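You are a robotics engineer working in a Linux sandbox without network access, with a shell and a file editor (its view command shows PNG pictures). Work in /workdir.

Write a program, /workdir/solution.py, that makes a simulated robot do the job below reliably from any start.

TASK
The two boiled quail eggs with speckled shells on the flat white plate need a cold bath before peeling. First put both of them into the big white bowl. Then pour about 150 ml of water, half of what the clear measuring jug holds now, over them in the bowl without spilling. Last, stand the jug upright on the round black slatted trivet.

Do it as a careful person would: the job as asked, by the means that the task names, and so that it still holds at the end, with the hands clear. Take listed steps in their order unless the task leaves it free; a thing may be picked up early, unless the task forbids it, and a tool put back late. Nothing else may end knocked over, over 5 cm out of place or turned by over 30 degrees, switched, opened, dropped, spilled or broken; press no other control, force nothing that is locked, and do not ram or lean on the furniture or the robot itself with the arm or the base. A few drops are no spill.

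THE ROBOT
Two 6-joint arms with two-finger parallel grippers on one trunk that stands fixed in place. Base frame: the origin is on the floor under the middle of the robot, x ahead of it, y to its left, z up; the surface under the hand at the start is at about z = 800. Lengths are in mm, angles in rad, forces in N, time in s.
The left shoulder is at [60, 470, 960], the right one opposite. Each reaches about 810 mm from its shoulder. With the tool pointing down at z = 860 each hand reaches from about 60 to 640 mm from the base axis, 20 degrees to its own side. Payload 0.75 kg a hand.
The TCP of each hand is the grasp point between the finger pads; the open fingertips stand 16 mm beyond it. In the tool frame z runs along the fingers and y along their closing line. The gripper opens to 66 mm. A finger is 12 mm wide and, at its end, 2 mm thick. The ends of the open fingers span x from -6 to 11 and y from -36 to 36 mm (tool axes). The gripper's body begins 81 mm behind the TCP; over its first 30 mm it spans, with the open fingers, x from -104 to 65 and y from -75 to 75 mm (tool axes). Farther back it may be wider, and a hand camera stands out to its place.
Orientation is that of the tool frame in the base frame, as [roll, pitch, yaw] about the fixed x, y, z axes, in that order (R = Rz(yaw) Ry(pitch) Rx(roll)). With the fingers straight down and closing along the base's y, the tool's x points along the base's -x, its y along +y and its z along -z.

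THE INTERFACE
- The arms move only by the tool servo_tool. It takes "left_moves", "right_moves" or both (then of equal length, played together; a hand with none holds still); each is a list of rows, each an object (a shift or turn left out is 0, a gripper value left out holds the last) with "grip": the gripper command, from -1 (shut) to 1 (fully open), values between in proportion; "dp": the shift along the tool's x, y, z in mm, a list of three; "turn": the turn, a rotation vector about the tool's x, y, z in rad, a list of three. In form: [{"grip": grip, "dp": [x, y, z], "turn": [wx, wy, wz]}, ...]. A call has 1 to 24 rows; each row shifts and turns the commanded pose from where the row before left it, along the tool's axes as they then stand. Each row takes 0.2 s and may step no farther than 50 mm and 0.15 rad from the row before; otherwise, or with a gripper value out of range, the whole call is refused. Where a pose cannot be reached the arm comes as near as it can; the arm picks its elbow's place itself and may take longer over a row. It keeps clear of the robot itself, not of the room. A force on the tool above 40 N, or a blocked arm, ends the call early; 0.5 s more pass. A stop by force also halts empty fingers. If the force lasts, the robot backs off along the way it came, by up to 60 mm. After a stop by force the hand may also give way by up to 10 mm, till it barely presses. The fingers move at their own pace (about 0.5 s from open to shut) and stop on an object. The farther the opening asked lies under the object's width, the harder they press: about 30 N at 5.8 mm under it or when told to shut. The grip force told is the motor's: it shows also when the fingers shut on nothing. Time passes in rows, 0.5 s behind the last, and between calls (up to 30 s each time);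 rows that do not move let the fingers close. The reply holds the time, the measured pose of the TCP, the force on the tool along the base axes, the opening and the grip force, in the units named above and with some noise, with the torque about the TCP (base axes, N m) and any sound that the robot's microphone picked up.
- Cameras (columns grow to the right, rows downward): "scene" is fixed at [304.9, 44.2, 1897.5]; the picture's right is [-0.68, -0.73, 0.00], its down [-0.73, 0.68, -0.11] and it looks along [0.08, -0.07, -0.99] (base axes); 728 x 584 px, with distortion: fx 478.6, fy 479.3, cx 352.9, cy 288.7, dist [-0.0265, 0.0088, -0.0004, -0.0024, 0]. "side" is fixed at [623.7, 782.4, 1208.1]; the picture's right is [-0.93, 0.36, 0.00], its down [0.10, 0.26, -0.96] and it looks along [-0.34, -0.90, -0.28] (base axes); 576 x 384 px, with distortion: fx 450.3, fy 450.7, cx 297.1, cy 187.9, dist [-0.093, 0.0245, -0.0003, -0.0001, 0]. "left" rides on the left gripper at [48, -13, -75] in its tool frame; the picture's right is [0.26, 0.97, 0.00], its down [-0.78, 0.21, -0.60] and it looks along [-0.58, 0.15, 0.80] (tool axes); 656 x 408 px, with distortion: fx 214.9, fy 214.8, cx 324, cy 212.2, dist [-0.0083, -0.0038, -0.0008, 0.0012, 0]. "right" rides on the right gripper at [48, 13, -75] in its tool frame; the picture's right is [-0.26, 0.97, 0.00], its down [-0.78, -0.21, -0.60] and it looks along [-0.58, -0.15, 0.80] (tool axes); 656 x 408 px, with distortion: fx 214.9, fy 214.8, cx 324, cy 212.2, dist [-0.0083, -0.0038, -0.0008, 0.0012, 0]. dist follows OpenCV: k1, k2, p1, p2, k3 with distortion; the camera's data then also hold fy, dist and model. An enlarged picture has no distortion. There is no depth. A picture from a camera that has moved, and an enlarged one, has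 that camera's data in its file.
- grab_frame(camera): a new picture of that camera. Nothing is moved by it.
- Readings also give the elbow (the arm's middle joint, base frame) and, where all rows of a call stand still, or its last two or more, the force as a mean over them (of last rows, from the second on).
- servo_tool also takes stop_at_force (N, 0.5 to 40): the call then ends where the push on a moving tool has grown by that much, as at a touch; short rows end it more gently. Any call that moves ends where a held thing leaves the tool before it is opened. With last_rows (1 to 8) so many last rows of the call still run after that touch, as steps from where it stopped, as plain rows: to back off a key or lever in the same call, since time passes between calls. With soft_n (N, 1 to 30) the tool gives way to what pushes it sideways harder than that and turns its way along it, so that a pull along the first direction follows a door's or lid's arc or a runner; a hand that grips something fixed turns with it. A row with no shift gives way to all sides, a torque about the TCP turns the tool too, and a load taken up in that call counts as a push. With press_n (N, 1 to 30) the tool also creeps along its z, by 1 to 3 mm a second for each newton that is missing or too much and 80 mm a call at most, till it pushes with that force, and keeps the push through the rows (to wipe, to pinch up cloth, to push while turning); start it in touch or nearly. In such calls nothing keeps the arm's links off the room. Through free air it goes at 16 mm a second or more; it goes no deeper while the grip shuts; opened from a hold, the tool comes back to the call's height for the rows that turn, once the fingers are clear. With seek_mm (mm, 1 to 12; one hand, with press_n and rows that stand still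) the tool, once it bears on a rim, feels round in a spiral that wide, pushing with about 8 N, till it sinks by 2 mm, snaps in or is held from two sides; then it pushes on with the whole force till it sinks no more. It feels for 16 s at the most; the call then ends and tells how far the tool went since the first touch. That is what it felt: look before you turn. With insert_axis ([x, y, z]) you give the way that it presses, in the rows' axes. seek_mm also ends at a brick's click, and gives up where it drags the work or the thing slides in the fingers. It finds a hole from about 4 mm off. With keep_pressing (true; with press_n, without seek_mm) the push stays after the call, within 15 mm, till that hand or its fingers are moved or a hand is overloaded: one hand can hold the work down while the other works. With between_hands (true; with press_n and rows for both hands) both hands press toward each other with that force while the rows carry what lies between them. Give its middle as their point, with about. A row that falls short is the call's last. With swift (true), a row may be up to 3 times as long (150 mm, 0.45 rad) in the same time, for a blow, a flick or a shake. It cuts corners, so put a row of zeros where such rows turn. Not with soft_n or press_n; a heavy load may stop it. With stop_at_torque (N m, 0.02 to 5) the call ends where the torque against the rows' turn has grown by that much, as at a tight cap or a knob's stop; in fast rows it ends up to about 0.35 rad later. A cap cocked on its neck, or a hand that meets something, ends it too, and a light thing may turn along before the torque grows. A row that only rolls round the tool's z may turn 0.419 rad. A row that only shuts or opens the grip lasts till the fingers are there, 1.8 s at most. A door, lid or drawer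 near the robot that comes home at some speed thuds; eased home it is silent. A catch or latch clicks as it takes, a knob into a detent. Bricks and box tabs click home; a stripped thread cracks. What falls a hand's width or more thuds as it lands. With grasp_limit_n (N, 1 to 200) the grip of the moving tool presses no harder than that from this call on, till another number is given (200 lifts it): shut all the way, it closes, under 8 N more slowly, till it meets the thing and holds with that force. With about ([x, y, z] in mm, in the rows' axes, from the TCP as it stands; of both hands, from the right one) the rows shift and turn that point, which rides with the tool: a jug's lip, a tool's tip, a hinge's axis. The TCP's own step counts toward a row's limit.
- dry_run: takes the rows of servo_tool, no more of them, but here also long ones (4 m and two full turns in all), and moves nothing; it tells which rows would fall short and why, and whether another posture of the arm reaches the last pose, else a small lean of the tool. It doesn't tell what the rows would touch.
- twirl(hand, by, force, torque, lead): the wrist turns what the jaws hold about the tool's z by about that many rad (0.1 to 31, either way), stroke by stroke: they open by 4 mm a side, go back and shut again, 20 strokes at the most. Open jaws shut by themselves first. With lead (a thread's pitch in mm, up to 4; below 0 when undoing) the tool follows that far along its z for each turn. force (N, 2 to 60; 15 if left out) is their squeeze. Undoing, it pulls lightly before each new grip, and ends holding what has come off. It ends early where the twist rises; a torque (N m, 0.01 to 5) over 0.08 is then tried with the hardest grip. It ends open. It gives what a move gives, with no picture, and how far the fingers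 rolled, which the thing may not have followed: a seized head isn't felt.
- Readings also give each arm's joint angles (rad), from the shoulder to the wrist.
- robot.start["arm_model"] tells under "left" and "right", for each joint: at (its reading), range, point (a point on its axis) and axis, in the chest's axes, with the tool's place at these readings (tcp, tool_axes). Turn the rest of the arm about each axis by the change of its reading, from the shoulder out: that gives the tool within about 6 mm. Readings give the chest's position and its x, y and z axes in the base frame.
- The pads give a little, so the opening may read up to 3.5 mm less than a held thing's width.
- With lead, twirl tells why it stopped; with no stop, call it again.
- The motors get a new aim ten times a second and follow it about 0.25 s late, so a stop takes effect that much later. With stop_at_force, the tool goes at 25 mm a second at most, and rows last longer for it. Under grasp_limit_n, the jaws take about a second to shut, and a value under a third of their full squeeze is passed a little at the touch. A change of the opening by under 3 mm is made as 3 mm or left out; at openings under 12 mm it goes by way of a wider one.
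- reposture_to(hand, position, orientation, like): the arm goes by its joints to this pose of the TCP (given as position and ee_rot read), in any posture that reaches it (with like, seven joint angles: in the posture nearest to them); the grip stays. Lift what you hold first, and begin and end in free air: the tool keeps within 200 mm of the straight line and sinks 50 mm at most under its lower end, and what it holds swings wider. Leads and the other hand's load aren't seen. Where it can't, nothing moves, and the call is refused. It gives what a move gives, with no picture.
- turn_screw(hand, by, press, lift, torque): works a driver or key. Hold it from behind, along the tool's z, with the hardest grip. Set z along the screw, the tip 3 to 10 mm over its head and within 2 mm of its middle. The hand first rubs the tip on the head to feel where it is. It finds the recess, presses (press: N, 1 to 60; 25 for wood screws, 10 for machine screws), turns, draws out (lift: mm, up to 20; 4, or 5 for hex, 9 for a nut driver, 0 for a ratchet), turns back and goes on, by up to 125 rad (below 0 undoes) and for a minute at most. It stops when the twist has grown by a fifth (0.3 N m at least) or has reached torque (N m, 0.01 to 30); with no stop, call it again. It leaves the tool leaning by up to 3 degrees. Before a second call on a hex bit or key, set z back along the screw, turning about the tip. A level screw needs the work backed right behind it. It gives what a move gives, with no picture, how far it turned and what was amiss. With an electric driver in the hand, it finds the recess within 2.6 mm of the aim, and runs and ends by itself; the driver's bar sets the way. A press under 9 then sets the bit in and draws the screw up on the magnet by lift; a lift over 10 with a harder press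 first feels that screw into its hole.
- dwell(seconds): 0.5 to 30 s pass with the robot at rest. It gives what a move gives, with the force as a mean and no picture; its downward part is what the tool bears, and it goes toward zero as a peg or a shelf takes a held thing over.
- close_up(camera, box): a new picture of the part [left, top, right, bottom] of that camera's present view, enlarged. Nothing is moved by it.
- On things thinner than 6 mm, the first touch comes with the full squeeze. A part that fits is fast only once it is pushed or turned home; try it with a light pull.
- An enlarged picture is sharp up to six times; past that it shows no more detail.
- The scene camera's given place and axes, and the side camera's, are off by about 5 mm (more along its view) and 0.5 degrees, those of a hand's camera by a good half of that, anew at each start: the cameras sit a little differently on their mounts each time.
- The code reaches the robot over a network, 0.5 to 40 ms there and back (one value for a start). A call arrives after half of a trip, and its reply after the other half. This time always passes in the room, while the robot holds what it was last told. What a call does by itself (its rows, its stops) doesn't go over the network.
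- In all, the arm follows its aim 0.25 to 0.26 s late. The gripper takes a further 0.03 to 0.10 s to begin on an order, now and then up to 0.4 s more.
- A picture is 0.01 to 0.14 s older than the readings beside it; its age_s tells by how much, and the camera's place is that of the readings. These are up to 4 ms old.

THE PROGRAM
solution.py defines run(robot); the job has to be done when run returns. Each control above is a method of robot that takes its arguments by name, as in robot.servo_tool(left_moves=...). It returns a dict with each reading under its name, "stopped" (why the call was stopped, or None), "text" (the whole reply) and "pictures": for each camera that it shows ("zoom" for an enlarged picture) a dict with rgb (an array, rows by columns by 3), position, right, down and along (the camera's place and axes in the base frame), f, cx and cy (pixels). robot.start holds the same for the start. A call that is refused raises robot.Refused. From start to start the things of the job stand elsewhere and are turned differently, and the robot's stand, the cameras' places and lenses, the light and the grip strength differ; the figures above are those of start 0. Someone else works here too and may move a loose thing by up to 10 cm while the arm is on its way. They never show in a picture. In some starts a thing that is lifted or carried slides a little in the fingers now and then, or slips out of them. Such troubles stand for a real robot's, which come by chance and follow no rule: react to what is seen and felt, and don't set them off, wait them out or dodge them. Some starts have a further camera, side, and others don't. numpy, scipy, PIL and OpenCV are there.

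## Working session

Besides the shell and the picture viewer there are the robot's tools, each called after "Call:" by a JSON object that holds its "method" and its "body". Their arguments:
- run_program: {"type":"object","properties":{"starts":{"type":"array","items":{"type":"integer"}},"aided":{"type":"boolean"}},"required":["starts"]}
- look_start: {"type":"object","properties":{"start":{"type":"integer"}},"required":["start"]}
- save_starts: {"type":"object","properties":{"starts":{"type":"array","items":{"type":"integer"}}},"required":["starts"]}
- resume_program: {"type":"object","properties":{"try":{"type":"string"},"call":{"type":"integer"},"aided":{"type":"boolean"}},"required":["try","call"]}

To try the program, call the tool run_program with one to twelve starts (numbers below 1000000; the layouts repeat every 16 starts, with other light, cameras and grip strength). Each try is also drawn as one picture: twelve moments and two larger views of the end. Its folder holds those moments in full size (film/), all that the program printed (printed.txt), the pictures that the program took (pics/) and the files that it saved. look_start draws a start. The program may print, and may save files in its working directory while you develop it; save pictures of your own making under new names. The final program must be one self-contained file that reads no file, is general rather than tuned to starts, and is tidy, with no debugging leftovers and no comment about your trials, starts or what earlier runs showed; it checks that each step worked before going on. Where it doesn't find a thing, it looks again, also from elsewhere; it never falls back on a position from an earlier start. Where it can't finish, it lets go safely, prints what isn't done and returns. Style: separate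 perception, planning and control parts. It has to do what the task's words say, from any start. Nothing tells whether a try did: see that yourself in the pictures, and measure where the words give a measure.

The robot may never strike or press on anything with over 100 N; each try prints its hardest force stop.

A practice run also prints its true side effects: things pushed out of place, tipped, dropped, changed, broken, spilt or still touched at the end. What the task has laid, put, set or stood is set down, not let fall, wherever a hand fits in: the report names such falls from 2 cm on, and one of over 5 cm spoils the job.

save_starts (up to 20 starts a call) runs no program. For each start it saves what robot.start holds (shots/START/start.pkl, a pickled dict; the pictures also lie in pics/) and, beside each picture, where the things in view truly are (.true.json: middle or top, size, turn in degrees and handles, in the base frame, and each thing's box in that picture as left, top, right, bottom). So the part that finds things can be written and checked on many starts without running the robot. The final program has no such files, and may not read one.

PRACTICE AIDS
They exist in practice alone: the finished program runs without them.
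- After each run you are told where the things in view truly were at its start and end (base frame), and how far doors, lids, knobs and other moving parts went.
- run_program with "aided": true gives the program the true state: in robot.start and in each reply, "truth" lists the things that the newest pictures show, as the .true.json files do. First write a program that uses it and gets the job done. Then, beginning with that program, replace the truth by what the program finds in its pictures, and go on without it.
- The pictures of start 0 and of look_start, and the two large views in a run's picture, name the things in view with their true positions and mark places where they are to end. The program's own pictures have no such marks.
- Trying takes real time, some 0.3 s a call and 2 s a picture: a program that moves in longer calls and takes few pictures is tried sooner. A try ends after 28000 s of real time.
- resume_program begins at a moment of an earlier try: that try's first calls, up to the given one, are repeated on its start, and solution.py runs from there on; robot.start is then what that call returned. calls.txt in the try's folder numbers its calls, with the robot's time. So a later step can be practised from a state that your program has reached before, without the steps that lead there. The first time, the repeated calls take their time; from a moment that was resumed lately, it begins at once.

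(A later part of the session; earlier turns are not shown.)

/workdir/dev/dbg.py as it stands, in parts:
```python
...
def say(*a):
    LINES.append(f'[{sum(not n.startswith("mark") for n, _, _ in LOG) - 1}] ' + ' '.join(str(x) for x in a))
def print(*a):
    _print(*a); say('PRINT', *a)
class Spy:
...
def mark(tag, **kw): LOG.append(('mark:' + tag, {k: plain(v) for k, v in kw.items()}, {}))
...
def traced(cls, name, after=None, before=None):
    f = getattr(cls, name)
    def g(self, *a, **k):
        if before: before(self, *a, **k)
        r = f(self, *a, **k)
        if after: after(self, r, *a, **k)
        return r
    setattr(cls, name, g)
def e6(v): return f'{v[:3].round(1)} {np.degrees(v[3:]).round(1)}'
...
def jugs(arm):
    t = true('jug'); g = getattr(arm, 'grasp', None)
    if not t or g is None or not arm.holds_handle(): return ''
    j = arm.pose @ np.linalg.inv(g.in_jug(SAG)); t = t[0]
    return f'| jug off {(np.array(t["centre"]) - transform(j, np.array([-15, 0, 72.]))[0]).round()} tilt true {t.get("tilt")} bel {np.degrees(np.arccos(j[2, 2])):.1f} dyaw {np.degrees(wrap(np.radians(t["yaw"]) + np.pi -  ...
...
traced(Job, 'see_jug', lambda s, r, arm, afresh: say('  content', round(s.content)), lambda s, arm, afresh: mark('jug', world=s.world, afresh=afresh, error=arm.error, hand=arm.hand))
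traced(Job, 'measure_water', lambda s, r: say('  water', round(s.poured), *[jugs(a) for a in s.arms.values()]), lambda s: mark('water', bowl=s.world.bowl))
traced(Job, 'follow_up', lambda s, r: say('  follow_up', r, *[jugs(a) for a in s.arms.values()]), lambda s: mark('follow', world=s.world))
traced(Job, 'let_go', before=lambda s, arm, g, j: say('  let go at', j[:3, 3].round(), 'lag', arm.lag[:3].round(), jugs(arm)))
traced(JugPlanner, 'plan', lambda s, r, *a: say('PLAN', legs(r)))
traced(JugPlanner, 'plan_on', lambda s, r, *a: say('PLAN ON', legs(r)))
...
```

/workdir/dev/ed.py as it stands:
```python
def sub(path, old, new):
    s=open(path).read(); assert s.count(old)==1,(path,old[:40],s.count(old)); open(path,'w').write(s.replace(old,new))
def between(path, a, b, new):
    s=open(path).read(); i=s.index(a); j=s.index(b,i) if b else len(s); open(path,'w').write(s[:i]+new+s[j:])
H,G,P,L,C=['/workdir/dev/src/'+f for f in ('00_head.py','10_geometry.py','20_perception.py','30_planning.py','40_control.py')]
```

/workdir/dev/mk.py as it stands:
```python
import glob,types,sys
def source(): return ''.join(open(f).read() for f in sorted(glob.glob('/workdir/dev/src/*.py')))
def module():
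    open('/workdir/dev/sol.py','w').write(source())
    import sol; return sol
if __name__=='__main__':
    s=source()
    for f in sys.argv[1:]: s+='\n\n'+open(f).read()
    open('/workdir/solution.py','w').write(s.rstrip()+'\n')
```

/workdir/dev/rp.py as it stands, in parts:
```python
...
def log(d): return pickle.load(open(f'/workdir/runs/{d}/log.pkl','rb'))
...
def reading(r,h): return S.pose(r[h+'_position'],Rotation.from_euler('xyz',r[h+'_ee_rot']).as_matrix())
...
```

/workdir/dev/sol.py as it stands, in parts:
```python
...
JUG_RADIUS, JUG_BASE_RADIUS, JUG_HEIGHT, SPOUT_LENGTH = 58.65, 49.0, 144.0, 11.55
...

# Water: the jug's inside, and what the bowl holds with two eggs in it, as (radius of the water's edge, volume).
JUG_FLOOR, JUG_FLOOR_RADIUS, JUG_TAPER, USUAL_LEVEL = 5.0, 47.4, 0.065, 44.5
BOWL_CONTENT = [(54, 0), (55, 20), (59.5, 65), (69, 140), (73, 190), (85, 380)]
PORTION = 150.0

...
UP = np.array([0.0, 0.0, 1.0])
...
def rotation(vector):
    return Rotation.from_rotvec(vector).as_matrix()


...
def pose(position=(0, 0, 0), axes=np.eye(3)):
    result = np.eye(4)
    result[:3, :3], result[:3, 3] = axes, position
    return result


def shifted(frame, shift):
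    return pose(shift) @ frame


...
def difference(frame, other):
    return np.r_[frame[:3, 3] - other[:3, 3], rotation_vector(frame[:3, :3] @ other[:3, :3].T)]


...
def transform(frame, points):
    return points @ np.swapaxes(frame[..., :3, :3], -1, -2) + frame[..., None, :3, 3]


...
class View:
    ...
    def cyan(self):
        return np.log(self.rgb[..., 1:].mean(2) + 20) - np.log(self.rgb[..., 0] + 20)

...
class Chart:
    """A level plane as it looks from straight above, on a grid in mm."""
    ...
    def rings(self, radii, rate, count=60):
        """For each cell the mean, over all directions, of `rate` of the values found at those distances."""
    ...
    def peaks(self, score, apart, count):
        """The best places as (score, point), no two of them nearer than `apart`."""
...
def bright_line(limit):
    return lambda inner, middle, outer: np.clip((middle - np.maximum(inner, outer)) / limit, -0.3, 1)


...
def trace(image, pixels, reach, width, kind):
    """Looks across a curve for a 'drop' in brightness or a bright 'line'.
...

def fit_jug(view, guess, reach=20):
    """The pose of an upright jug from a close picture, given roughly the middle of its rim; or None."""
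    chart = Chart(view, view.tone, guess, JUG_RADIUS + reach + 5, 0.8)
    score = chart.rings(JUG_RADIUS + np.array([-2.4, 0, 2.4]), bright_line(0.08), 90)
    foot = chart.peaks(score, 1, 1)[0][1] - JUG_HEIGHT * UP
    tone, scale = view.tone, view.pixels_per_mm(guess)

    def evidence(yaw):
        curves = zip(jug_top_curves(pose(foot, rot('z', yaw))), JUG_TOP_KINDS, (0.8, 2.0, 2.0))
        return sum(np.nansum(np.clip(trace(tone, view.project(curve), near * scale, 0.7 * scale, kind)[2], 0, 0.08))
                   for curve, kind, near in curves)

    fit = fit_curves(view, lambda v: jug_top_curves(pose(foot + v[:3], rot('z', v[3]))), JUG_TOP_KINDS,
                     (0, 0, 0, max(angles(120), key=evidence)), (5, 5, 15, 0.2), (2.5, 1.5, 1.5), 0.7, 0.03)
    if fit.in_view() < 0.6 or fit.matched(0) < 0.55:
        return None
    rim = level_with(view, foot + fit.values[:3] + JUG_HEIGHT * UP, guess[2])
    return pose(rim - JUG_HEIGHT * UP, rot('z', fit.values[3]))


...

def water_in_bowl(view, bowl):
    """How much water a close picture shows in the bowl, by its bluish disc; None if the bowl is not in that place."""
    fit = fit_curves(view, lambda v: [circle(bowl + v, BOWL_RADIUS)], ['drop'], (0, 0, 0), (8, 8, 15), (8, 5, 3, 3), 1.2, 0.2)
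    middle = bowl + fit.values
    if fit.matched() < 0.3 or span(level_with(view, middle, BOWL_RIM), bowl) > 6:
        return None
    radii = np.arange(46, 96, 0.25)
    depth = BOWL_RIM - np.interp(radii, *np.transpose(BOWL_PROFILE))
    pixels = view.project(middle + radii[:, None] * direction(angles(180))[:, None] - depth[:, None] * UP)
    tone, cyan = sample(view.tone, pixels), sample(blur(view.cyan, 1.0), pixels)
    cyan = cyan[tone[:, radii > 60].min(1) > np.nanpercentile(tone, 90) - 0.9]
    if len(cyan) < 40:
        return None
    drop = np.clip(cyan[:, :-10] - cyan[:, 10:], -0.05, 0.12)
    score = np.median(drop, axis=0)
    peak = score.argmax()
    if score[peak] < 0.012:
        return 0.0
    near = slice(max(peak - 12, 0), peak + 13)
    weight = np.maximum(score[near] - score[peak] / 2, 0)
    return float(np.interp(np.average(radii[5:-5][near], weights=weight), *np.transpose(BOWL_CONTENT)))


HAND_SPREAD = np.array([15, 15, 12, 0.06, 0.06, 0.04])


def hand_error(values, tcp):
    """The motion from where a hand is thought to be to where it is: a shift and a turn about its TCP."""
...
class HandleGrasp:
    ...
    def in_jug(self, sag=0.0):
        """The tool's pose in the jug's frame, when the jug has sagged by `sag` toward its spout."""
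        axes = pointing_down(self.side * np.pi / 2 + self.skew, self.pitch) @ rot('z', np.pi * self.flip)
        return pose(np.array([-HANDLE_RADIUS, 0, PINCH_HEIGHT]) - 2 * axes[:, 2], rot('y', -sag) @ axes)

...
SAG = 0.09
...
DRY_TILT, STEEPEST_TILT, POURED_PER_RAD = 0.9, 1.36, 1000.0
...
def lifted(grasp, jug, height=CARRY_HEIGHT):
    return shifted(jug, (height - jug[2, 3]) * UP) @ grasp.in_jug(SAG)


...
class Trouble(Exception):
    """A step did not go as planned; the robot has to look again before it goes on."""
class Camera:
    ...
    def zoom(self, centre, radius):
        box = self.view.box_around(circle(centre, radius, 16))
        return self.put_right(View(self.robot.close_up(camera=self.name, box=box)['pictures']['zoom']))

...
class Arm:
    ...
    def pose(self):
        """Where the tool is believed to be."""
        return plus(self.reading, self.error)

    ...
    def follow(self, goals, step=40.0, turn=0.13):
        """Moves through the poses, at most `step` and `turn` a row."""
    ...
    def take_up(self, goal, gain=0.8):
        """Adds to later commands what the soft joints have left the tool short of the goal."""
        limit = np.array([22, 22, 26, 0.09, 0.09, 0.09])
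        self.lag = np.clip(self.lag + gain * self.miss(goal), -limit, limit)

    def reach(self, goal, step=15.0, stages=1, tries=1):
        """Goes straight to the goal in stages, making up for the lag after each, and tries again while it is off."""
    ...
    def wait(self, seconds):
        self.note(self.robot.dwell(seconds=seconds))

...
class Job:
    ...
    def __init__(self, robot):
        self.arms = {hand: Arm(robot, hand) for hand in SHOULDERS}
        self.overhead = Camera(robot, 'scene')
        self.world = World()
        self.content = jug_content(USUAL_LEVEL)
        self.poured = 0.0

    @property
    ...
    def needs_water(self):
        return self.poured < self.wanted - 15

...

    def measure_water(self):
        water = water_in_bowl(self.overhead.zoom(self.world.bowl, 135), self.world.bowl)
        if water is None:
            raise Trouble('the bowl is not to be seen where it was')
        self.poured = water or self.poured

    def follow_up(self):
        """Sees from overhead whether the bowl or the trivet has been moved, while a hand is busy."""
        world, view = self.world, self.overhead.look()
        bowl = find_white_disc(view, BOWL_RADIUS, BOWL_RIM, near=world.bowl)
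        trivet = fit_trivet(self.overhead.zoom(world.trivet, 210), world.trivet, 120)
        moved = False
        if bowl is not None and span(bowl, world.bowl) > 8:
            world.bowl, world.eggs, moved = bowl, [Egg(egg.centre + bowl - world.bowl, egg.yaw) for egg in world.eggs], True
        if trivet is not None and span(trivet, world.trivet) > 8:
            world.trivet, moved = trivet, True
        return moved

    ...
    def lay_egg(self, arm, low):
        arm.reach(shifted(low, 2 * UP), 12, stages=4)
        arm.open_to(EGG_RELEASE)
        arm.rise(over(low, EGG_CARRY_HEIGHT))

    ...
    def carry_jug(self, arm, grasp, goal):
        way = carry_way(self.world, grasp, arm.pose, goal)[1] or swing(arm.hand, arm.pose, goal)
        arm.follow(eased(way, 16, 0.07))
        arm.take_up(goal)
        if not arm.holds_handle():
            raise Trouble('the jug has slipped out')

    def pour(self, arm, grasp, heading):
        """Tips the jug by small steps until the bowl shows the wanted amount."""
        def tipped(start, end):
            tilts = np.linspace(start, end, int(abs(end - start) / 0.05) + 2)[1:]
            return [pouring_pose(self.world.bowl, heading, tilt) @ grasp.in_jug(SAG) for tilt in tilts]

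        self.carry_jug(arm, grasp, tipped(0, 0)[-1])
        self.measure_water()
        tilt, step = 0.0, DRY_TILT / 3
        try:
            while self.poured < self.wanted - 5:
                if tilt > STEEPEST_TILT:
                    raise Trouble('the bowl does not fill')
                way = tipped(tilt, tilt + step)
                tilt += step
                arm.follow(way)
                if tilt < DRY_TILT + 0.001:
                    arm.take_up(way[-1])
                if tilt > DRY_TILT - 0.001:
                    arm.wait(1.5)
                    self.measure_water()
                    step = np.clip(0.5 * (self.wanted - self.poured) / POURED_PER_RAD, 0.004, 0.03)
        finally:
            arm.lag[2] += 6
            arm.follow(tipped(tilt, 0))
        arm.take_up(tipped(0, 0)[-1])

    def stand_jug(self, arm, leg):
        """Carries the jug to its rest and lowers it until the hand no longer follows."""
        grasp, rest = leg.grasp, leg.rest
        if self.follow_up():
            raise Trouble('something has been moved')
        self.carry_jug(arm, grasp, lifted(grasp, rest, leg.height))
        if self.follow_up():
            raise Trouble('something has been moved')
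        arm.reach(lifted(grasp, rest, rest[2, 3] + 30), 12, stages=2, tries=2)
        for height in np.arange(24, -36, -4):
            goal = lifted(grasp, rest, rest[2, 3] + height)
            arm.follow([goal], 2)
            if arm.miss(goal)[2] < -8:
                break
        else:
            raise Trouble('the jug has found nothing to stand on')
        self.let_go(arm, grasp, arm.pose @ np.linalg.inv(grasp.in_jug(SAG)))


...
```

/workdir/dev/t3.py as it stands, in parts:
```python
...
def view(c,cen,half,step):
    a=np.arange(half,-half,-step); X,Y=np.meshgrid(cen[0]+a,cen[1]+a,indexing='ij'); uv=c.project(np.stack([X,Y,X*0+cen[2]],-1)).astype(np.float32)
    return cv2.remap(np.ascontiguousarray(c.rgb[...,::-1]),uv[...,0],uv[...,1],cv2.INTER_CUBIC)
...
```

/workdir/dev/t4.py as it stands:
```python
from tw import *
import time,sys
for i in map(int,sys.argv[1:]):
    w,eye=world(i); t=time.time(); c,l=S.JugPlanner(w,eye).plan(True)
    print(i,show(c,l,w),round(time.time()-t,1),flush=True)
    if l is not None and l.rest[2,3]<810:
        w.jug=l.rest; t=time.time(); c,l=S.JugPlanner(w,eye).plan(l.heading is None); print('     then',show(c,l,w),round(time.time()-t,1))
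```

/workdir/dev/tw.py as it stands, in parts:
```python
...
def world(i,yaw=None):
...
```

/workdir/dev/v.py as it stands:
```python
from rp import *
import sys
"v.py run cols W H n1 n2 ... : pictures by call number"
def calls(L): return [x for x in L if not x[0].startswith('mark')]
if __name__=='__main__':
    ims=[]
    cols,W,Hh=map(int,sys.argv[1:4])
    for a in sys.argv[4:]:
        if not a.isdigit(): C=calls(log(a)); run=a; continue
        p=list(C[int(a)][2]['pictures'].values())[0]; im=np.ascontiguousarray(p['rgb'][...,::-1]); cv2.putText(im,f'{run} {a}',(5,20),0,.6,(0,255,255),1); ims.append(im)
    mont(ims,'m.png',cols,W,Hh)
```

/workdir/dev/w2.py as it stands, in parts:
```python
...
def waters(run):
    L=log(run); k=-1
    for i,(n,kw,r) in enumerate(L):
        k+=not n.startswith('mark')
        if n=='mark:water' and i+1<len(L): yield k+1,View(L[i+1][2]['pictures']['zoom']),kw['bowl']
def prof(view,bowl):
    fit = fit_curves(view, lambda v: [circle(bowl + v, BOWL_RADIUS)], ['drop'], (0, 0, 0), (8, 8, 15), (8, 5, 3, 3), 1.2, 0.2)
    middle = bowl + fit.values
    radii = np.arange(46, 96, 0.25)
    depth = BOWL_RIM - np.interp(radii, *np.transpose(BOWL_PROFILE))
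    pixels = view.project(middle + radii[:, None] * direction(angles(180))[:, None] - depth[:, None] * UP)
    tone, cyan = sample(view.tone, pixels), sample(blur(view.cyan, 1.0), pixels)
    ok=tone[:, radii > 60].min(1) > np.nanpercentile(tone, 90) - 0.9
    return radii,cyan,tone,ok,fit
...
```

```bash
cd /workdir/dev; cat > cm.py <<'E'
from v import *
import sys
"cm.py run hand first last: command vs reading"
run,h,a,b=sys.argv[1],sys.argv[2],int(sys.argv[3]),int(sys.argv[4])
C=calls(log(run)); cmd=reading(C[0][2],h)
for i,(n,kw,r) in enumerate(C):
    for row in kw.get(h+'_moves',[]): cmd=cmd@S.pose(row.get('dp',(0,0,0)),S.rotation(row.get('turn',(0,0,0))))
    if h+'_position' in r:
        if r.get('stopped') or 'out of reach' in r.get('text',''): cmd=reading(r,h)
        if a<=i<=b: print(i,n[:5],len(kw.get(h+'_moves',[])),'read',np.array(r[h+'_position']),'cmd-read',e6(S.difference(cmd,reading(r,h))),'F',r[h+'_force'],'w',r[h+'_grip_width'],'q',np.array(r[h+'_joint angles'])[[0,1,3,5]].round(3))
E
python cm.py 011_start15 left 10 27; python cm.py 011_start0 left 20 27;  python cm.py 011_start7 left 20 27
```

```text
11 servo 3 read [408.8 276.  921.7] cmd-read [-1.  -0.7 -7.3] [ 0.9  0.4 -0.2] F [2.0, -0.9, 6.9] w 44.0 q [0.5  0.21 1.77 1.14]
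12 servo 4 read [412.9 270.2 872.9] cmd-read [-1.3  0.6 -7.4] [ 1.   0.5 -0.2] F [3.0, -0.5, 6.8] w 44.0 q [0.52 0.31 1.8  1.03]
14 servo 3 read [411.4 270.6 852.2] cmd-read [-0.9  0.7 -6. ] [ 0.7  0.5 -0.3] F [2.9, -0.2, 6.6] w 44.0 q [0.53 0.35 1.82 0.98]
15 servo 2 read [411.8 270.3 841. ] cmd-read [-1.2  1.1 -6.5] [ 0.7  0.6 -0.3] F [2.4, -0.4, 7.0] w 44.0 q [0.53 0.37 1.83 0.95]
16 servo 2 read [411.7 268.9 829.5] cmd-read [-1.2  3.  -6.6] [ 0.6  0.4 -0.3] F [2.0, -2.8, 6.0] w 44.0 q [0.53 0.4  1.84 0.92]
17 servo 1 read [411.8 268.9 828.1] cmd-read [-1.3  3.  -5.2] [ 0.7  0.5 -0.3] F [-0.6, 0.8, 3.4] w 25.7 q [0.53 0.4  1.84 0.92]
18 dwell 0 read [411.8 268.9 828.1] cmd-read [-1.3  3.  -5.2] [ 0.7  0.5 -0.3] F [-0.9, 0.5, 5.3] w 25.7 q [0.53 0.4  1.84 0.92]
19 servo 7 read [409.1 269.7 945.5] cmd-read [ 2.7 -0.8 14.3] [-0.5 -2.   0. ] F [0.6, -2.4, -10.4] w 25.7 q [0.52 0.23 1.66 1.3 ]
20 servo 18 read [ 361.1   25.9 1030.9] cmd-read [-1.2 -1.4 -2.9] [0.1 0.1 0.3] F [-16.9, 25.8, -12.4] w 25.7 q [0.99 0.76 0.49 1.88]
22 servo 3 read [364.6  22.8 977.7] cmd-read [-1.6  0.4 17. ] [-1.6 -1.4 -0.1] F [20.6, -30.2, 6.9] w 25.7 q [0.99 0.74 0.71 1.71]
23 servo 4 read [361.9  23.5 931.6] cmd-read [-2.2 -1.4 17.2] [-1.8 -1.1  0. ] F [19.4, -27.4, 2.6] w 25.7 q [0.99 0.71 0.92 1.52]
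24 servo 5 read [360.6  20.2 899. ] cmd-read [-2.2 -1.4  1.3] [-0.4  0.2 -0. ] F [4.8, -6.5, 2.7] w 25.7 q [0.99 0.71 1.03 1.38]
25 servo 6 read [360.4  15.7 846.1] cmd-read [-2.4  0.8 -7.5] [ 0.7  0.6 -0.3] F [1.8, -4.3, 6.5] w 25.7 q [0.99 0.79 1.06 1.28]
26 servo 1 read [359.1  17.6 842. ] cmd-read [-1.1 -1.1 -3.4] [-0.   0.1 -0.3] F [-14.4, 20.8, -0.9] w 37.7 q [0.99 0.8  1.06 1.29]
27 servo 7 read [357.9  19.  943.4] cmd-read [ 2.2 -1.2 17.2] [-1.5 -1.1 -0.4] F [-3.4, 5.4, -7.4] w 37.7 q [0.99 0.76 0.78 1.65]
20 servo 7 read [358.5 266.9 947.1] cmd-read [ 3.4 -1.5  9.4] [-0.4 -1.2 -0.1] F [0.6, 0.2, -8.3] w 27.0 q [0.58 0.07 1.87 1.19]
21 servo 23 read [ 380.6  -50.8 1022.5] cmd-read [ 0.1 -4.  -1.3] [-0.3 -0.3 -0.7] F [-11.1, 18.6, -6.0] w 27.0 q [1.02 0.6  0.88 1.17]
23 servo 4 read [383.2 -54.5 991. ] cmd-read [-1.4 -1.1 -7.7] [ 0.5 -0.   0. ] F [2.3, -3.0, 6.4] w 27.0 q [1.02 0.61 0.98 1.05]
24 servo 6 read [378.1 -59.9 928.1] cmd-read [-1.1  0.9 -6.5] [ 0.4  0.3 -0.3] F [2.1, -2.9, 5.7] w 27.0 q [1.04 0.67 1.09 0.92]
25 servo 5 read [377.4 -60.2 877. ] cmd-read [-2.4 -0.8 -5.5] [ 0.5  0.1 -0.1] F [1.7, -3.3, 5.3] w 27.0 q [1.04 0.72 1.15 0.81]
26 servo 5 read [374.3 -64.3 829.4] cmd-read [-1.9 -1.3 -5.7] [-0.1  0.1 -0.1] F [-5.5, 10.2, 5.9] w 27.0 q [1.06 0.81 1.15 0.74]
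27 servo 1 read [374.1 -64.7 827.1] cmd-read [-1.7 -0.9 -3.4] [-0.   0.  -0.2] F [-2.6, 4.7, 5.2] w 38.1 q [1.06 0.81 1.15 0.74]
20 servo 21 read [ 380.7  -53.7 1032. ] cmd-read [-0.8 -4.4 -2.4] [-0.3  0.1  0.1] F [-13.5, 24.2, -8.3] w 25.6 q [1.01 0.62 0.83 1.2 ]
22 servo 3 read [384.2 -55.4 992.5] cmd-read [-1.2 -0.8  3.2] [-0.4 -0.4 -0.1] F [8.2, -13.3, 6.0] w 25.8 q [1.01 0.62 0.95 1.08]
23 servo 5 read [384.4 -57.2 949.3] cmd-read [ -3.5  -0.9 -10. ] [ 0.4  0.5 -0.1] F [2.7, -2.9, 6.1] w 25.8 q [1.01 0.65 1.05 0.96]
24 servo 6 read [380.6 -59.3 887.7] cmd-read [-1.6 -0.6 -9.4] [ 0.5  0.4 -0.2] F [2.8, -2.7, 5.7] w 25.8 q [1.02 0.72 1.13 0.84]
25 servo 5 read [382.  -61.6 834.8] cmd-read [-1.5  0.1 -7.3] [ 0.3  0.5 -0.1] F [-3.0, 4.6, 4.8] w 25.8 q [1.02 0.81 1.14 0.76]
26 servo 1 read [381.9 -61.9 834.1] cmd-read [-1.4  0.4 -6.6] [ 0.3  0.4 -0. ] F [6.8, -11.6, 1.1] w 37.7 q [1.02 0.81 1.14 0.76]
27 servo 7 read [381.9 -58.5 937. ] cmd-read [ 0.5 -2.3 25.9] [-2.1 -1.2  0.2] F [-0.3, -0.3, -8.6] w 37.7 q [1.02 0.72 0.94 1.09]
```

```bash
cd /workdir/dev; python - <<'E'
from ed import *
between(H,"# Water:","PORTION =",'''# Water: the jug's inside, and what the bowl holds with two eggs in it, as (radius of the calm water's edge, volume).
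# Rippled water has no meniscus, so its edge looks narrower.
JUG_FLOOR, JUG_FLOOR_RADIUS, JUG_TAPER, USUAL_LEVEL = 5.0, 47.4, 0.065, 44.5
BOWL_CONTENT, MENISCUS = [(54, 25), (60, 62), (64.2, 91), (70, 136), (75.4, 184), (86, 300)], 5.0
''')
between(P,"def water_in_bowl","    fit = fit_curves",'''def water_in_bowl(view, bowl):
    """How much water a close picture shows in the bowl, by its bluish disc, and whether it is calm.

    Gives None if the bowl is not in that place.
    """
''')
between(P,"    if score[peak] < 0.012:","HAND_SPREAD =",'''    if score[peak] < 0.012:
        return 0.0, True
    near = slice(max(peak - 12, 0), peak + 13)
    edge = np.average(radii[5:-5][near], weights=np.maximum(score[near] - score[peak] / 2, 0))
    tint = np.median(cyan - cyan[:, -20:].mean(1, keepdims=True), axis=0)
    band, pool = np.interp([edge - 1.7, edge - 11], radii, tint)
    calm = band > 1.35 * pool or edge < 62 and band > 1.1 * pool
    return float(np.interp(edge + (0 if calm else MENISCUS), *np.transpose(BOWL_CONTENT))), calm


''')
between(P,"def fit_jug","    tone, scale = view.tone",'''def find_rim(view, guess, reach):
    """How clearly a close picture shows the jug's rim near the guess, and where its middle is."""
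    chart = Chart(view, view.tone, guess, JUG_RADIUS + reach + 5, 0.8)
    return chart.peaks(chart.rings(JUG_RADIUS + np.array([-2.4, 0, 2.4]), bright_line(0.08), 90), 1, 1)[0]


def fit_jug(view, guess):
    """The pose of an upright jug from a close picture, given roughly the middle of its rim; or None."""
    foot = find_rim(view, guess, 20)[1] - JUG_HEIGHT * UP
''')
between(C,"    def measure_water","    def follow_up",'''    def measure_water(self):
        """Notes how much water the bowl holds, and tells whether it is calm."""
        water = water_in_bowl(self.overhead.zoom(self.world.bowl, 135), self.world.bowl)
        if water is None:
            raise Trouble('the bowl is not to be seen where it was')
        self.poured = water[0] or self.poured
        return water[1]

''')
sub(C,"        arm.reach(shifted(low, 2 * UP), 12, stages=4)\n","        arm.reach(shifted(low, 20 * UP), 12, stages=4)\n        arm.reach(shifted(low, 2 * UP), 6, stages=2, tries=2)\n")
between(C,"        self.carry_jug(arm, grasp, tipped(0, 0)[-1])","    def stand_jug",'''        self.carry_jug(arm, grasp, tipped(0, 0)[-1])
        self.measure_water()
        tilt, first = 0.0, DRY_TILT + self.poured / POURED_PER_RAD
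        try:
            for goal in np.linspace(0, first, 4)[1:]:
                way, tilt = tipped(tilt, goal), goal
                arm.follow(way)
                arm.take_up(way[-1])
            for _ in range(60):
                calm = self.measure_water()
                missing = self.wanted - self.poured
                if missing < 4:
                    break
                if tilt > (STEEPEST_TILT if self.poured else self.blind_tilt):
                    self.blind_tilt = min(tilt + 0.05, STEEPEST_TILT)
                    raise Trouble('the bowl is not seen to fill')
                if calm or missing > 70:
                    step = np.clip(0.3 * missing / POURED_PER_RAD, 0.008, 0.025)
                    way, tilt = tipped(tilt, tilt + step), tilt + step
                    arm.follow(way)
                arm.wait(1.8)
        finally:
            arm.lag[2] += 6
            arm.follow(tipped(tilt, 0))
        arm.take_up(tipped(0, 0)[-1])
        self.measure_water()
        if self.needs_water():
            raise Trouble('there is too little water in the bowl')

    def see_held_jug(self, arm, grasp):
        """Corrects the hand by where the overhead camera sees the rim of the jug in it."""
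        rim = transform(arm.pose @ np.linalg.inv(grasp.in_jug(SAG)), JUG_HEIGHT * UP)[0]
        clearness, seen = find_rim(self.overhead.zoom(rim, 115), rim, 40)
        if clearness > 0.25:
            arm.error[:3] += seen - rim

''')
sub(C,"        self.poured = 0.0\n","        self.poured, self.blind_tilt = 0.0, DRY_TILT + 0.26\n")
sub(C,"        arm.reach(lifted(grasp, rest, rest[2, 3] + 30), 12, stages=2, tries=2)\n","        arm.reach(lifted(grasp, rest, rest[2, 3] + 45), 12, stages=2)\n        self.see_held_jug(arm, grasp)\n        arm.reach(lifted(grasp, rest, rest[2, 3] + 30), 8, tries=3)\n")
sub('dbg.py',"say('  water', round(s.poured),","say('  water', round(s.poured), 'calm' if r else 'rough',")
sub('dbg.py',"traced(JugPlanner, 'plan',","traced(Job, 'see_held_jug', lambda s, r, arm, g: say('  held', e6(arm.error), jugs(arm)), lambda s, arm, g: (say('  before', e6(arm.error)), mark('held', jug=arm.pose @ np.linalg.inv(g.in_jug(SAG)))))\ntraced(JugPlanner, 'plan',")
E
cat > w3.py <<'E'
from w2 import *
import sys
for run in sys.argv[1:]:
    print(run,' '.join(f"{(x:=water_in_bowl(v,b) or (-1,1))[0]:.0f}{'' if x[1] else '~'}" for k,v,b in waters(run)))
E
python w3.py 011_start15 011_start0 016_start15 018_start15 019_start15 020_start15; python t4.py $(seq 0 15)
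```

```text
011_start15 0 0 0 0 0 0 84~ 91~ 104~ 129~ 142~ 0 170~ 181 180
011_start0 0 0 0 0 0 0 0 59~ 86~ 92~ 113~ 132~ 149~ 169~ 173~ 186 186
016_start15 0 0 0 0 0 0 0 61 97~ 100~ 67 69 107~ 75 117~ 83 86 88 90 92 92 100 105 107 108 114 117 120 122 125 130 133 136 143 148 151 155 161 164 167 170 175 177 182 185 184 187 188 192 195 196 198 201
018_start15 137 135
019_start15 184 183
020_start15 91 89
0 cost 1.95 right side 1 pitch 0.87 skew 0.0 flip True pour 15 restyaw -20 off 0 h 935.0 0.4
1 cost 3.46 right side 1 pitch 0.96 skew 0.0 flip False pour None restyaw -90 off 352 h 935.0 12.0
     then cost 1.04 left side 1 pitch 0.96 skew 0.0 flip True pour -75 restyaw -70 off 0 h 935.0 1.1
2 cost 2.38 right side -1 pitch 0.87 skew 0.0 flip False pour 75 restyaw 80 off 0 h 935.0 0.4
3 cost 1.50 right side 1 pitch 0.87 skew 0.0 flip False pour -30 restyaw -10 off 0 h 873.0 1.0
4 cost 1.48 right side -1 pitch 0.87 skew 0.0 flip False pour 90 restyaw 60 off 0 h 935.0 0.9
5 cost 6.54 right side -1 pitch 0.87 skew 0.0 flip False pour 135 restyaw 15 off 401 h 935.0 7.8
     then cost 2.05 left side -1 pitch 0.96 skew -0.12 flip False pour None restyaw 20 off 0 h 935.0 0.7
6 cost 1.33 right side 1 pitch 0.87 skew 0.0 flip False pour 15 restyaw -30 off 0 h 935.0 3.8
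7 cost 1.12 right side 1 pitch 0.87 skew 0.0 flip False pour -30 restyaw 20 off 0 h 935.0 2.3
8 cost 1.13 right side -1 pitch 0.87 skew 0.0 flip False pour 75 restyaw 60 off 0 h 935.0 3.2
9 cost 3.69 right side 1 pitch 0.96 skew 0.12 flip False pour 15 restyaw 0 off 0 h 873.0 6.3
10 cost 1.54 right side -1 pitch 0.87 skew 0.0 flip False pour 75 restyaw 70 off 0 h 935.0 1.9
11 cost 1.61 right side 1 pitch 0.87 skew 0.0 flip False pour -30 restyaw 0 off 0 h 935.0 3.0
12 cost 3.21 right side 1 pitch 1.08 skew 0.12 flip False pour 30 restyaw -10 off 0 h 935.0 2.1
13 cost 0.80 left side 1 pitch 0.96 skew 0.0 flip False pour -75 restyaw -90 off 0 h 935.0 1.1
14 cost 0.71 right side -1 pitch 0.96 skew 0.0 flip False pour 90 restyaw 90 off 0 h 935.0 2.0
15 cost 0.64 right side -1 pitch 0.96 skew 0.0 flip False pour 105 restyaw 90 off 0 h 935.0 2.3
```

```bash
cd /workdir/dev; python - <<'E'
from ed import *
between(P,"def water_in_bowl","    fit = fit_curves",'''def water_in_bowl(view, bowl):
    """How much water a close picture shows in the bowl, by its bluish disc; None if the bowl is not in that place."""
''')
between(P,"    drop = np.clip(cyan[:, :-10]","HAND_SPREAD =",'''    tint = np.median(cyan - cyan[:, -20:].mean(1, keepdims=True), axis=0)
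    drop = tint[:-10] - tint[10:]
    peak = drop.argmax()
    if drop[peak] < 0.018:
        return 0.0
    near = slice(max(peak - 12, 0), peak + 13)
    edge = np.average(radii[5:-5][near], weights=np.maximum(drop[near] - drop[peak] / 2, 0))
    band, pool = np.interp([edge - 1.7, edge - 11], radii, tint)
    rippled = edge > 62.5 and band < 1.35 * pool
    return float(np.interp(edge + MENISCUS * rippled, *np.transpose(BOWL_CONTENT)))


''')
between(C,"    def measure_water","    def follow_up",'''    def measure_water(self):
        water = water_in_bowl(self.overhead.zoom(self.world.bowl, 135), self.world.bowl)
        if water is None:
            raise Trouble('the bowl is not to be seen where it was')
        self.poured = water or self.poured

''')
sub(C,"""                calm = self.measure_water()
                missing = self.wanted - self.poured
                if missing < 4:
""","""                before = self.poured
                self.measure_water()
                missing, rise = self.wanted - self.poured, self.poured - before
                if missing < 4:
""")
sub(C,"if calm or missing > 70:","if missing > 3 * rise:")
sub('dbg.py'," 'calm' if r else 'rough',","")
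E
cat > w3.py <<'E'
from w2 import *
import sys
for run in sys.argv[1:]:
    print(run,' '.join(f"{water_in_bowl(v,b) or 0:.0f}" for k,v,b in waters(run)))
E
python w3.py 011_start15 011_start0 016_start15 018_start15 019_start15 020_start15; python mk.py dbg.py
```

```text
011_start15 0 0 0 0 0 0 52 58 67 126 132 147 166 178 180
011_start0 0 0 0 0 0 0 0 0 53 57 75 129 147 166 172 185 186
016_start15 0 0 0 0 0 0 0 55 55 56 60 63 63 68 74 77 82 83 86 89 89 95 100 103 104 109 113 117 117 122 127 129 132 138 145 149 151 155 159 163 165 170 174 177 180 182 183 186 190 193 194 197 199
018_start15 135 135
019_start15 185 184
020_start15 90 89
```

Call:
{"method": "run_program", "body": {"starts": [7,1,2,3,4,5], "aided": true}}

```text
start 7: the program ran to its end; ended at 216 s after 164 calls; force stops 0; side effects: none; picture: runs/021_start7/film.png
truly, at the start (base frame, mm): quail egg middle [379.0, 195.0, 819.0], turned -173.0 degrees; serving bowl middle [370.0, -40.0, 850.0], turned -90.0 degrees; quail egg middle [327.0, 177.0, 819.0], turned -141.0 degrees; measuring jug middle [336.0, -295.0, 872.0], turned 100.0 degrees; trivet middle [598.0, -108.0, 809.0], turned -1.0 degrees; side plate middle [380.0, 200.0, 810.0], turned -90.0 degrees; right burner knob middle [539.0, 332.0, 851.0], turned to 0.0 degrees (shut 0.0, open 160.0); cup of peas middle [530.0, -340.0, 838.0], turned -90.0 degrees
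truly, at the end (base frame, mm): quail egg middle [386.0, -64.0, 822.0], turned -60.0 degrees; serving bowl middle [370.0, -40.0, 850.0], turned -90.0 degrees; quail egg middle [376.0, -24.0, 821.0], turned 126.0 degrees; measuring jug middle [589.0, -105.0, 890.0], turned -165.0 degrees; trivet middle [598.0, -108.0, 809.0], turned -1.0 degrees
truly, parts that move: right burner knob turns from 0 (shut) to 160 (open) degrees: 0 at the start, 0 to 0 on the way, 0 at the end; dial turns from 0 (shut) to 355 (open) degrees: 0 at the start, 0 to 0 on the way, 0 at the end
Done, with about 152 ml in the bowl.

start 1: the program ran to its end; ended at 270 s after 197 calls; force stops 0; side effects: none; picture: runs/021_start1/film.png
truly, at the start (base frame, mm): quail egg middle [402.0, 376.0, 819.0], turned -61.0 degrees; serving bowl middle [370.0, 160.0, 850.0], turned -90.0 degrees; quail egg middle [340.0, 392.0, 819.0], turned -142.0 degrees; measuring jug middle [359.0, -106.0, 872.0], turned 118.0 degrees; trivet middle [616.0, 128.0, 809.0], turned -1.0 degrees; side plate middle [380.0, 400.0, 810.0], turned -90.0 degrees; right burner knob middle [539.0, 532.0, 851.0], turned to 0.0 degrees (shut 0.0, open 160.0)
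truly, at the end (base frame, mm): quail egg middle [358.0, 146.0, 821.0], turned 133.0 degrees; serving bowl middle [370.0, 160.0, 850.0], turned -90.0 degrees; quail egg middle [378.0, 180.0, 821.0], turned -74.0 degrees; measuring jug middle [605.0, 138.0, 890.0], turned 99.0 degrees; trivet middle [616.0, 128.0, 809.0], turned -1.0 degrees
truly, parts that move: right burner knob turns from 0 (shut) to 160 (open) degrees: 0 at the start, 0 to 0 on the way, 0 at the end; dial turns from 0 (shut) to 355 (open) degrees: 0 at the start, 0 to 0 on the way, 0 at the end
Done, with about 149 ml in the bowl.

start 2: the program ran to its end; ended at 86 s after 106 calls; force stops 0; side effects: none; picture: runs/021_start2/film.png
truly, at the start (base frame, mm): quail egg middle [407.0, 80.0, 819.0], turned 60.0 degrees; serving bowl middle [370.0, -140.0, 850.0], turned -90.0 degrees; quail egg middle [343.0, 127.0, 819.0], turned -122.0 degrees; measuring jug middle [338.0, -384.0, 872.0], turned -104.0 degrees; trivet middle [638.0, -173.0, 809.0], turned -49.0 degrees; side plate middle [380.0, 100.0, 810.0], turned -90.0 degrees; cup of peas middle [530.0, -440.0, 838.0], turned -90.0 degrees; right burner knob middle [539.0, 232.0, 851.0], turned to 0.0 degrees (shut 0.0, open 160.0)
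truly, at the end (base frame, mm): quail egg middle [401.0, 85.0, 819.0], turned 52.0 degrees; serving bowl middle [370.0, -140.0, 850.0], turned -90.0 degrees; quail egg middle [368.0, -165.0, 821.0], turned -121.0 degrees; measuring jug middle [338.0, -384.0, 872.0], turned -104.0 degrees; trivet middle [638.0, -173.0, 809.0], turned -49.0 degrees
truly, parts that move: right burner knob turns from 0 (shut) to 160 (open) degrees: 0 at the start, 0 to 0 on the way, 0 at the end
Looking again, because no egg that is left can be found and reached.
Looking again, because no egg that is left can be found and reached.
Looking again, because no egg that is left can be found and reached.
Looking again, because no egg that is left can be found and reached.
Looking again, because no egg that is left can be found and reached.
Looking again, because no egg that is left can be found and reached.
Looking again, because no egg that is left can be found and reached.
Looking again, because no egg that is left can be found and reached.
Looking again, because no egg that is left can be found and reached.
Looking again, because no egg that is left can be found and reached.
Looking again, because no egg that is left can be found and reached.
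Looking again, because no egg that is left can be found and reached.
Looking again, because no egg that is left can be found and reached.
Looking again, because no egg that is left can be found and reached.
Looking again, because no egg that is left can be found and reached.
Not done: the eggs are not both in the bowl; the water is not poured; the jug is not on the trivet

start 3: the program ran to its end; ended at 416 s after 374 calls; force stops 0; side effects: none; picture: runs/021_start3/film.png
truly, at the start (base frame, mm): quail egg middle [486.0, 242.0, 819.0], turned -40.0 degrees; serving bowl middle [420.0, 10.0, 850.0], turned -90.0 degrees; quail egg middle [390.0, 213.0, 819.0], turned 86.0 degrees; measuring jug middle [396.0, -295.0, 872.0], turned 46.0 degrees; trivet middle [674.0, -79.0, 809.0], turned 8.0 degrees; left burner knob middle [590.0, 750.0, 851.0], turned to 0.0 degrees (shut 0.0, open 160.0)
truly, at the end (base frame, mm): quail egg middle [418.0, 15.0, 821.0], turned -72.0 degrees; serving bowl middle [420.0, 10.0, 850.0], turned -90.0 degrees; quail egg middle [439.0, -17.0, 821.0], turned 128.0 degrees; measuring jug middle [655.0, -59.0, 890.0], turned 171.0 degrees; trivet middle [674.0, -79.0, 809.0], turned 8.0 degrees
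truly, parts that move: left burner knob turns from 0 (shut) to 160 (open) degrees: 0 at the start, 0 to 0 on the way, 0 at the end; right burner knob turns from 0 (shut) to 160 (open) degrees: 0 at the start, 0 to 0 on the way, 0 at the end; top counter unit drawer slides from 0 (shut) to 475 (open) mm: 0 at the start, 0 to 0 on the way, 0 at the end; second counter unit drawer slides from 0 (shut) to 475 (open) mm: 0 at the start, 0 to 0 on the way, 0 at the end; dial turns from 0 (shut) to 355 (open) degrees: 0 at the start, 0 to 0 on the way, 0 at the end
Looking again, because the jug cannot be reached or brought to its place.
Looking again, because the jug cannot be reached or brought to its place.
Looking again, because the jug cannot be reached or brought to its place.
Looking again, because the jug cannot be reached or brought to its place.
Looking again, because the jug cannot be reached or brought to its place.
Looking again, because the jug cannot be reached or brought to its place.
Looking again, because the jug cannot be reached or brought to its place.
Looking again, because the jug cannot be reached or brought to its place.
Looking again, because the jug cannot be reached or brought to its place.
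Looking again, because the jug cannot be reached or brought to its place.
Looking again, because the jug cannot be reached or brought to its place.
Looking again, because the jug cannot be reached or brought to its place.
Looking again, because the jug cannot be reached or brought to its place.
Not done: the jug is not on the trivet

start 4: the program ran to its end; ended at 201 s after 156 calls; force stops 0; side effects: none; picture: runs/021_start4/film.png
truly, at the start (base frame, mm): quail egg middle [392.0, 219.0, 819.0], turned -23.0 degrees; serving bowl middle [370.0, -40.0, 850.0], turned -90.0 degrees; quail egg middle [389.0, 155.0, 819.0], turned -176.0 degrees; measuring jug middle [333.0, -348.0, 872.0], turned -69.0 degrees; trivet middle [621.0, -143.0, 809.0], turned 76.0 degrees; side plate middle [380.0, 200.0, 810.0], turned -90.0 degrees; cup of peas middle [530.0, -340.0, 838.0], turned -90.0 degrees; right burner knob middle [539.0, 332.0, 851.0], turned to 0.0 degrees (shut 0.0, open 160.0)
truly, at the end (base frame, mm): quail egg middle [395.0, -73.0, 821.0], turned -65.0 degrees; serving bowl middle [370.0, -40.0, 850.0], turned -90.0 degrees; quail egg middle [374.0, -18.0, 821.0], turned -87.0 degrees; measuring jug middle [616.0, -153.0, 890.0], turned -121.0 degrees; trivet middle [621.0, -143.0, 809.0], turned 76.0 degrees
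truly, parts that move: right burner knob turns from 0 (shut) to 160 (open) degrees: 0 at the start, 0 to 0 on the way, 0 at the end; dial turns from 0 (shut) to 355 (open) degrees: 0 at the start, 0 to 0 on the way, 0 at the end
Done, with about 150 ml in the bowl.

start 5: the program ran to its end; ended at 204 s after 131 calls; force stops 1, the hardest at 40 N; side effects: jug is still touched; picture: runs/021_start5/film.png
truly, at the start (base frame, mm): quail egg middle [428.0, 355.0, 819.0], turned -76.0 degrees; serving bowl middle [370.0, 110.0, 850.0], turned -90.0 degrees; quail egg middle [358.0, 334.0, 819.0], turned 119.0 degrees; measuring jug middle [370.0, -164.0, 872.0], turned -13.0 degrees; trivet middle [659.0, 102.0, 809.0], turned 96.0 degrees; right burner knob middle [539.0, 482.0, 851.0], turned to 0.0 degrees (shut 0.0, open 160.0); side plate middle [380.0, 350.0, 810.0], turned -90.0 degrees; burner cap middle [765.0, 482.0, 908.0], turned -90.0 degrees; pan support middle [772.0, 472.0, 910.0], turned -54.0 degrees
truly, at the end (base frame, mm): quail egg middle [370.0, 124.0, 821.0], turned 100.0 degrees; serving bowl middle [370.0, 110.0, 850.0], turned -90.0 degrees; quail egg middle [355.0, 87.0, 821.0], turned -46.0 degrees; measuring jug middle [332.0, -158.0, 910.0], turned -169.0 degrees; trivet middle [659.0, 102.0, 809.0], turned 96.0 degrees; cup of peas middle [530.0, -190.0, 838.0], turned -90.0 degrees; cup of sweetcorn middle [655.0, -235.0, 838.0], turned -90.0 degrees
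truly, parts that move: right burner knob turns from 0 (shut) to 160 (open) degrees: 0 at the start, 0 to 0 on the way, 0 at the end; top counter unit drawer slides from 0 (shut) to 475 (open) mm: 0 at the start, 0 to 0 on the way, 0 at the end; second counter unit drawer slides from 0 (shut) to 475 (open) mm: 0 at the start, 0 to 0 on the way, 0 at the end
Looking again, because the left arm: stopped in row 8 (left hand): the force on the tool passed its limit at 40 N (the readings are from after the stop); the commanded pose is now the measured one.
Looking again, because the left arm has no free way.
Looking again, because the left arm has no free way.
Looking again, because the left arm has no free way.
Looking again, because the left arm has no free way.
Looking again, because the left arm has no free way.
Looking again, because the left arm has no free way.
Looking again, because the left arm has no free way.
Looking again, because the left arm has no free way.
Looking again, because the left arm has no free way.
Looking again, because the left arm has no free way.
Looking again, because the left arm has no free way.
Looking again, because the left arm has no free way.
Not done: the water is not poured; the jug is not on the trivet
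```

```bash
cd /workdir/dev; cat > tr.sh <<'E'
#!/bin/bash
# tr.sh run [from] [to]: short trace
awk -v a=${2:-0} -v b=${3:-9999} '{n=$1; gsub(/[^0-9]/,"",n); if (n+0>=a && n+0<=b) print}' /workdir/runs/$1/trace.txt | sed 's/array//g; s/\. \+/ /g; s/\.\]/]/g; s/\., */ /g; s/  */ /g; s/\[ /[/g; s/HandleGrasp//; s/hand=//; s/Looking again, because/AGAIN/' | cut -c1-190
E
chmod +x tr.sh; ./tr.sh 021_start2 0 36; echo; ./tr.sh 021_start5 55 131 | grep -v "no free way"
```

```text
[7] SURVEY bowl [365 -141 898] plate [378 97 818] trivet [629 -177 818] jug [334 -370 800] 76 eggs [([404 76]), ([342 124])] cups 1
[7] PICK right [342 124 819] 1.04 0.5
[10] error right [-4 -13.1 8.2] [1.6 3.4 -0.2] at [335 106 957]
[10] egg shift [-1.1 0.4 0 ] 4
[12] reach [340 122 869] miss [-0.9 0.6 0.9] [-0.2 -0.2 -0.3] lag [-2 1 -2] w 44.0
[13] egg shift [0.6 3.2 0 ] 2
[15] reach [341 125 851] miss [0.1 -0.8 1.8] [-0 0.3 0.4] lag [-2 2 1] w 44.0
[17] reach [341 125 827] miss [0.4 -2.6 -5.3] [-0.6 0.3 0 ] lag [-2 -1 -6] w 44.0
[19] closed 23.5
[20] reach [339 127 950] miss [0 2 16.9] [2.4 -0.4 0.1] lag [0 2 22] w 23.5
[22] error right [-6.7 -3.2 3.4] [1.7 3 -0.2] at [382 -140 1019]
[26] reach [383 -155 850] miss [-1 -0.5 -1.7] [-0.3 0.2 -0.2] lag [-1 -2 -8] w 23.5
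[28] reach [383 -155 832] miss [-0.3 1.2 0.2] [0.2 -0.1 -0.1] lag [-2 -1 -8] w 23.5
[30] reach [383 -155 950] miss [1.1 1.7 8.1] [1.6 -1.4 0.1] lag [1 1 14] w 38.3
[36] SURVEY bowl [365 -141 898] plate [377 97 818] trivet [629 -177 818] jug [334 -370 800] 76 eggs [([364 -166]), ([398 80])] cups 1
[36] PRINT AGAIN no egg that is left can be found and reached.

[58] reach [375 136 850] miss [-0.4 1.7 -1.5] [0.1 0.2 -0.2] lag [-3 -0 -7] w 24.0
[60] reach [375 136 832] miss [-0 1.2 -0.2] [0 -0.1 -0.1] lag [-3 1 -7] w 24.0
[62] reach [375 136 950] miss [0.6 -2.2 8.7] [-1.9 -1.3 0 ] lag [0 -2 15] w 37.8
[68] SURVEY bowl [373 115 898] plate [384 358 818] trivet [662 108 818] jug [358 -158 800] 167 eggs [([373 128]), ([357 92])] cups 3
[68] PLAN 6.72 ('right', side=-1, pitch=0.87, skew=0.0, flip=False) pour None rest [358 -158 800] 15 h 935.0
[71] error right [-3.6 6 -9 ] [-2.6 -1.8 -0.3] at [420 -291 1069]
[71] content 294
[72] reach [439 -228 1019] miss [-0.2 3.6 0.1] [0.8 0.3 0.1] lag [-0 3 0] w 27.9
[74] reach [439 -228 929] miss [0.3 -0.9 -0.3] [-0.3 0.4 -0 ] lag [-1 1 -2] w 27.9
[75] error right [-5.5 8.4 -9 ] [-2 -2 -0.2] at [436 -224 929]
[75] content 291
[78] reach [450 -182 889] miss [-1 0.5 1.1] [0.4 0.2 0 ] lag [1 5 2] w 27.9
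[80] closed 9.9
[81] reach [450 -182 924] miss [3.3 2.8 12.5] [2.1 -1.5 -0.6] lag [3 2 22] w 9.6
[82] reach [450 -182 1024] miss [-5.5 -1.2 5.7] [0.6 -0.3 -0.4] lag [-2 1 26] w 9.6
[84] follow_up False | jug off [0 -2 3] tilt true 1 bel 0.7 dyaw -0
[88] follow_up False | jug off [8 -4 0] tilt true 4 bel 1.1 dyaw 1
[90] reach [266 -181 934] miss [-2 -0.5 -2.5] [0.1 0.1 0.1] lag [-1 0 2] w 10.2
[90] before [-5.5 8.4 -9 ] [-2 -2 -0.2]
[91] held [7.7 6.3 -9 ] [-2 -2 -0.2] | jug off [-6 -1 -1] tilt true 4 bel 0.1 dyaw 1
[93] reach [266 -181 919] miss [1.1 -0.8 0.5] [-0 -0 -0] lag [-2 0 2] w 10.2
[104] let go at [355 -156 797] lag [-2 0 2] | jug off [-4 -2 5] tilt true 3 bel 1.4 dyaw 0
[107] reach [249 -135 924] miss [-0.4 0.9 -0.5] [0.2 0.2 0.2] lag [-2 3 4] w 27.6
[108] reach [249 -135 974] miss [1.5 -1.6 14 ] [2.5 -1.1 -0 ] lag [-1 2 15] w 27.6
[114] SURVEY bowl [373 115 898] plate [384 358 818] trivet [662 108 818] jug [355 -156 800] 15 eggs [([373 128]), ([357 92])] cups 3
[114] PLAN 2.69 ('left', side=-1, pitch=0.96, skew=-0.12, flip=False) pour -15 rest [662 108 818] 20 h 935.0
[117] error left [7.6 3.7 -0 ] [-1.8 3 0.7] at [250 -55 1074]
[117] content 291
[118] reach [256 -128 1015] miss [0.8 -5.4 3.5] [-1.3 0.4 -0.1] lag [1 -4 3] w 27.9
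[120] reach [256 -128 925] miss [-1.8 1.4 -1.3] [0.4 0.2 0.1] lag [-2 0 -3] w 27.9
[121] error left [5.9 3.7 2.4] [-2.3 2.7 0.9] at [256 -130 928]
[121] content 288
[125] reach [263 -179 889] miss [-0.3 1.8 -5.7] [0.3 0.2 0.2] lag [-3 -3 -5] w 27.9
[127] closed 9.6
[128] reach [263 -179 924] miss [0.5 -6 29.8] [-4.1 -1 0 ] lag [0 -5 26] w 9.6
[129] STOP stopped in row 8 (left hand): the force on the tool passed its limit at 40 N (the readings are from after the stop); the commanded pose is now the measured one
[129] PRINT AGAIN the left arm: stopped in row 8 (left hand): the force on the tool passed its limit at 40 N (the readings are from after the stop); the commanded pose is now the measured on
[130] reach [262 -178 950] miss [0.7 -2.8 18.1] [-2.3 -1 -0.1] lag [1 -2 23] w 9.6
[131] reach [256 -179 950] miss [1.2 -2.5 15 ] [-1.9 -0.8 -0.1] lag [1 -2 20] w 9.6
[131] PRINT Not done: the water is not poured; the jug is not on the trivet
```

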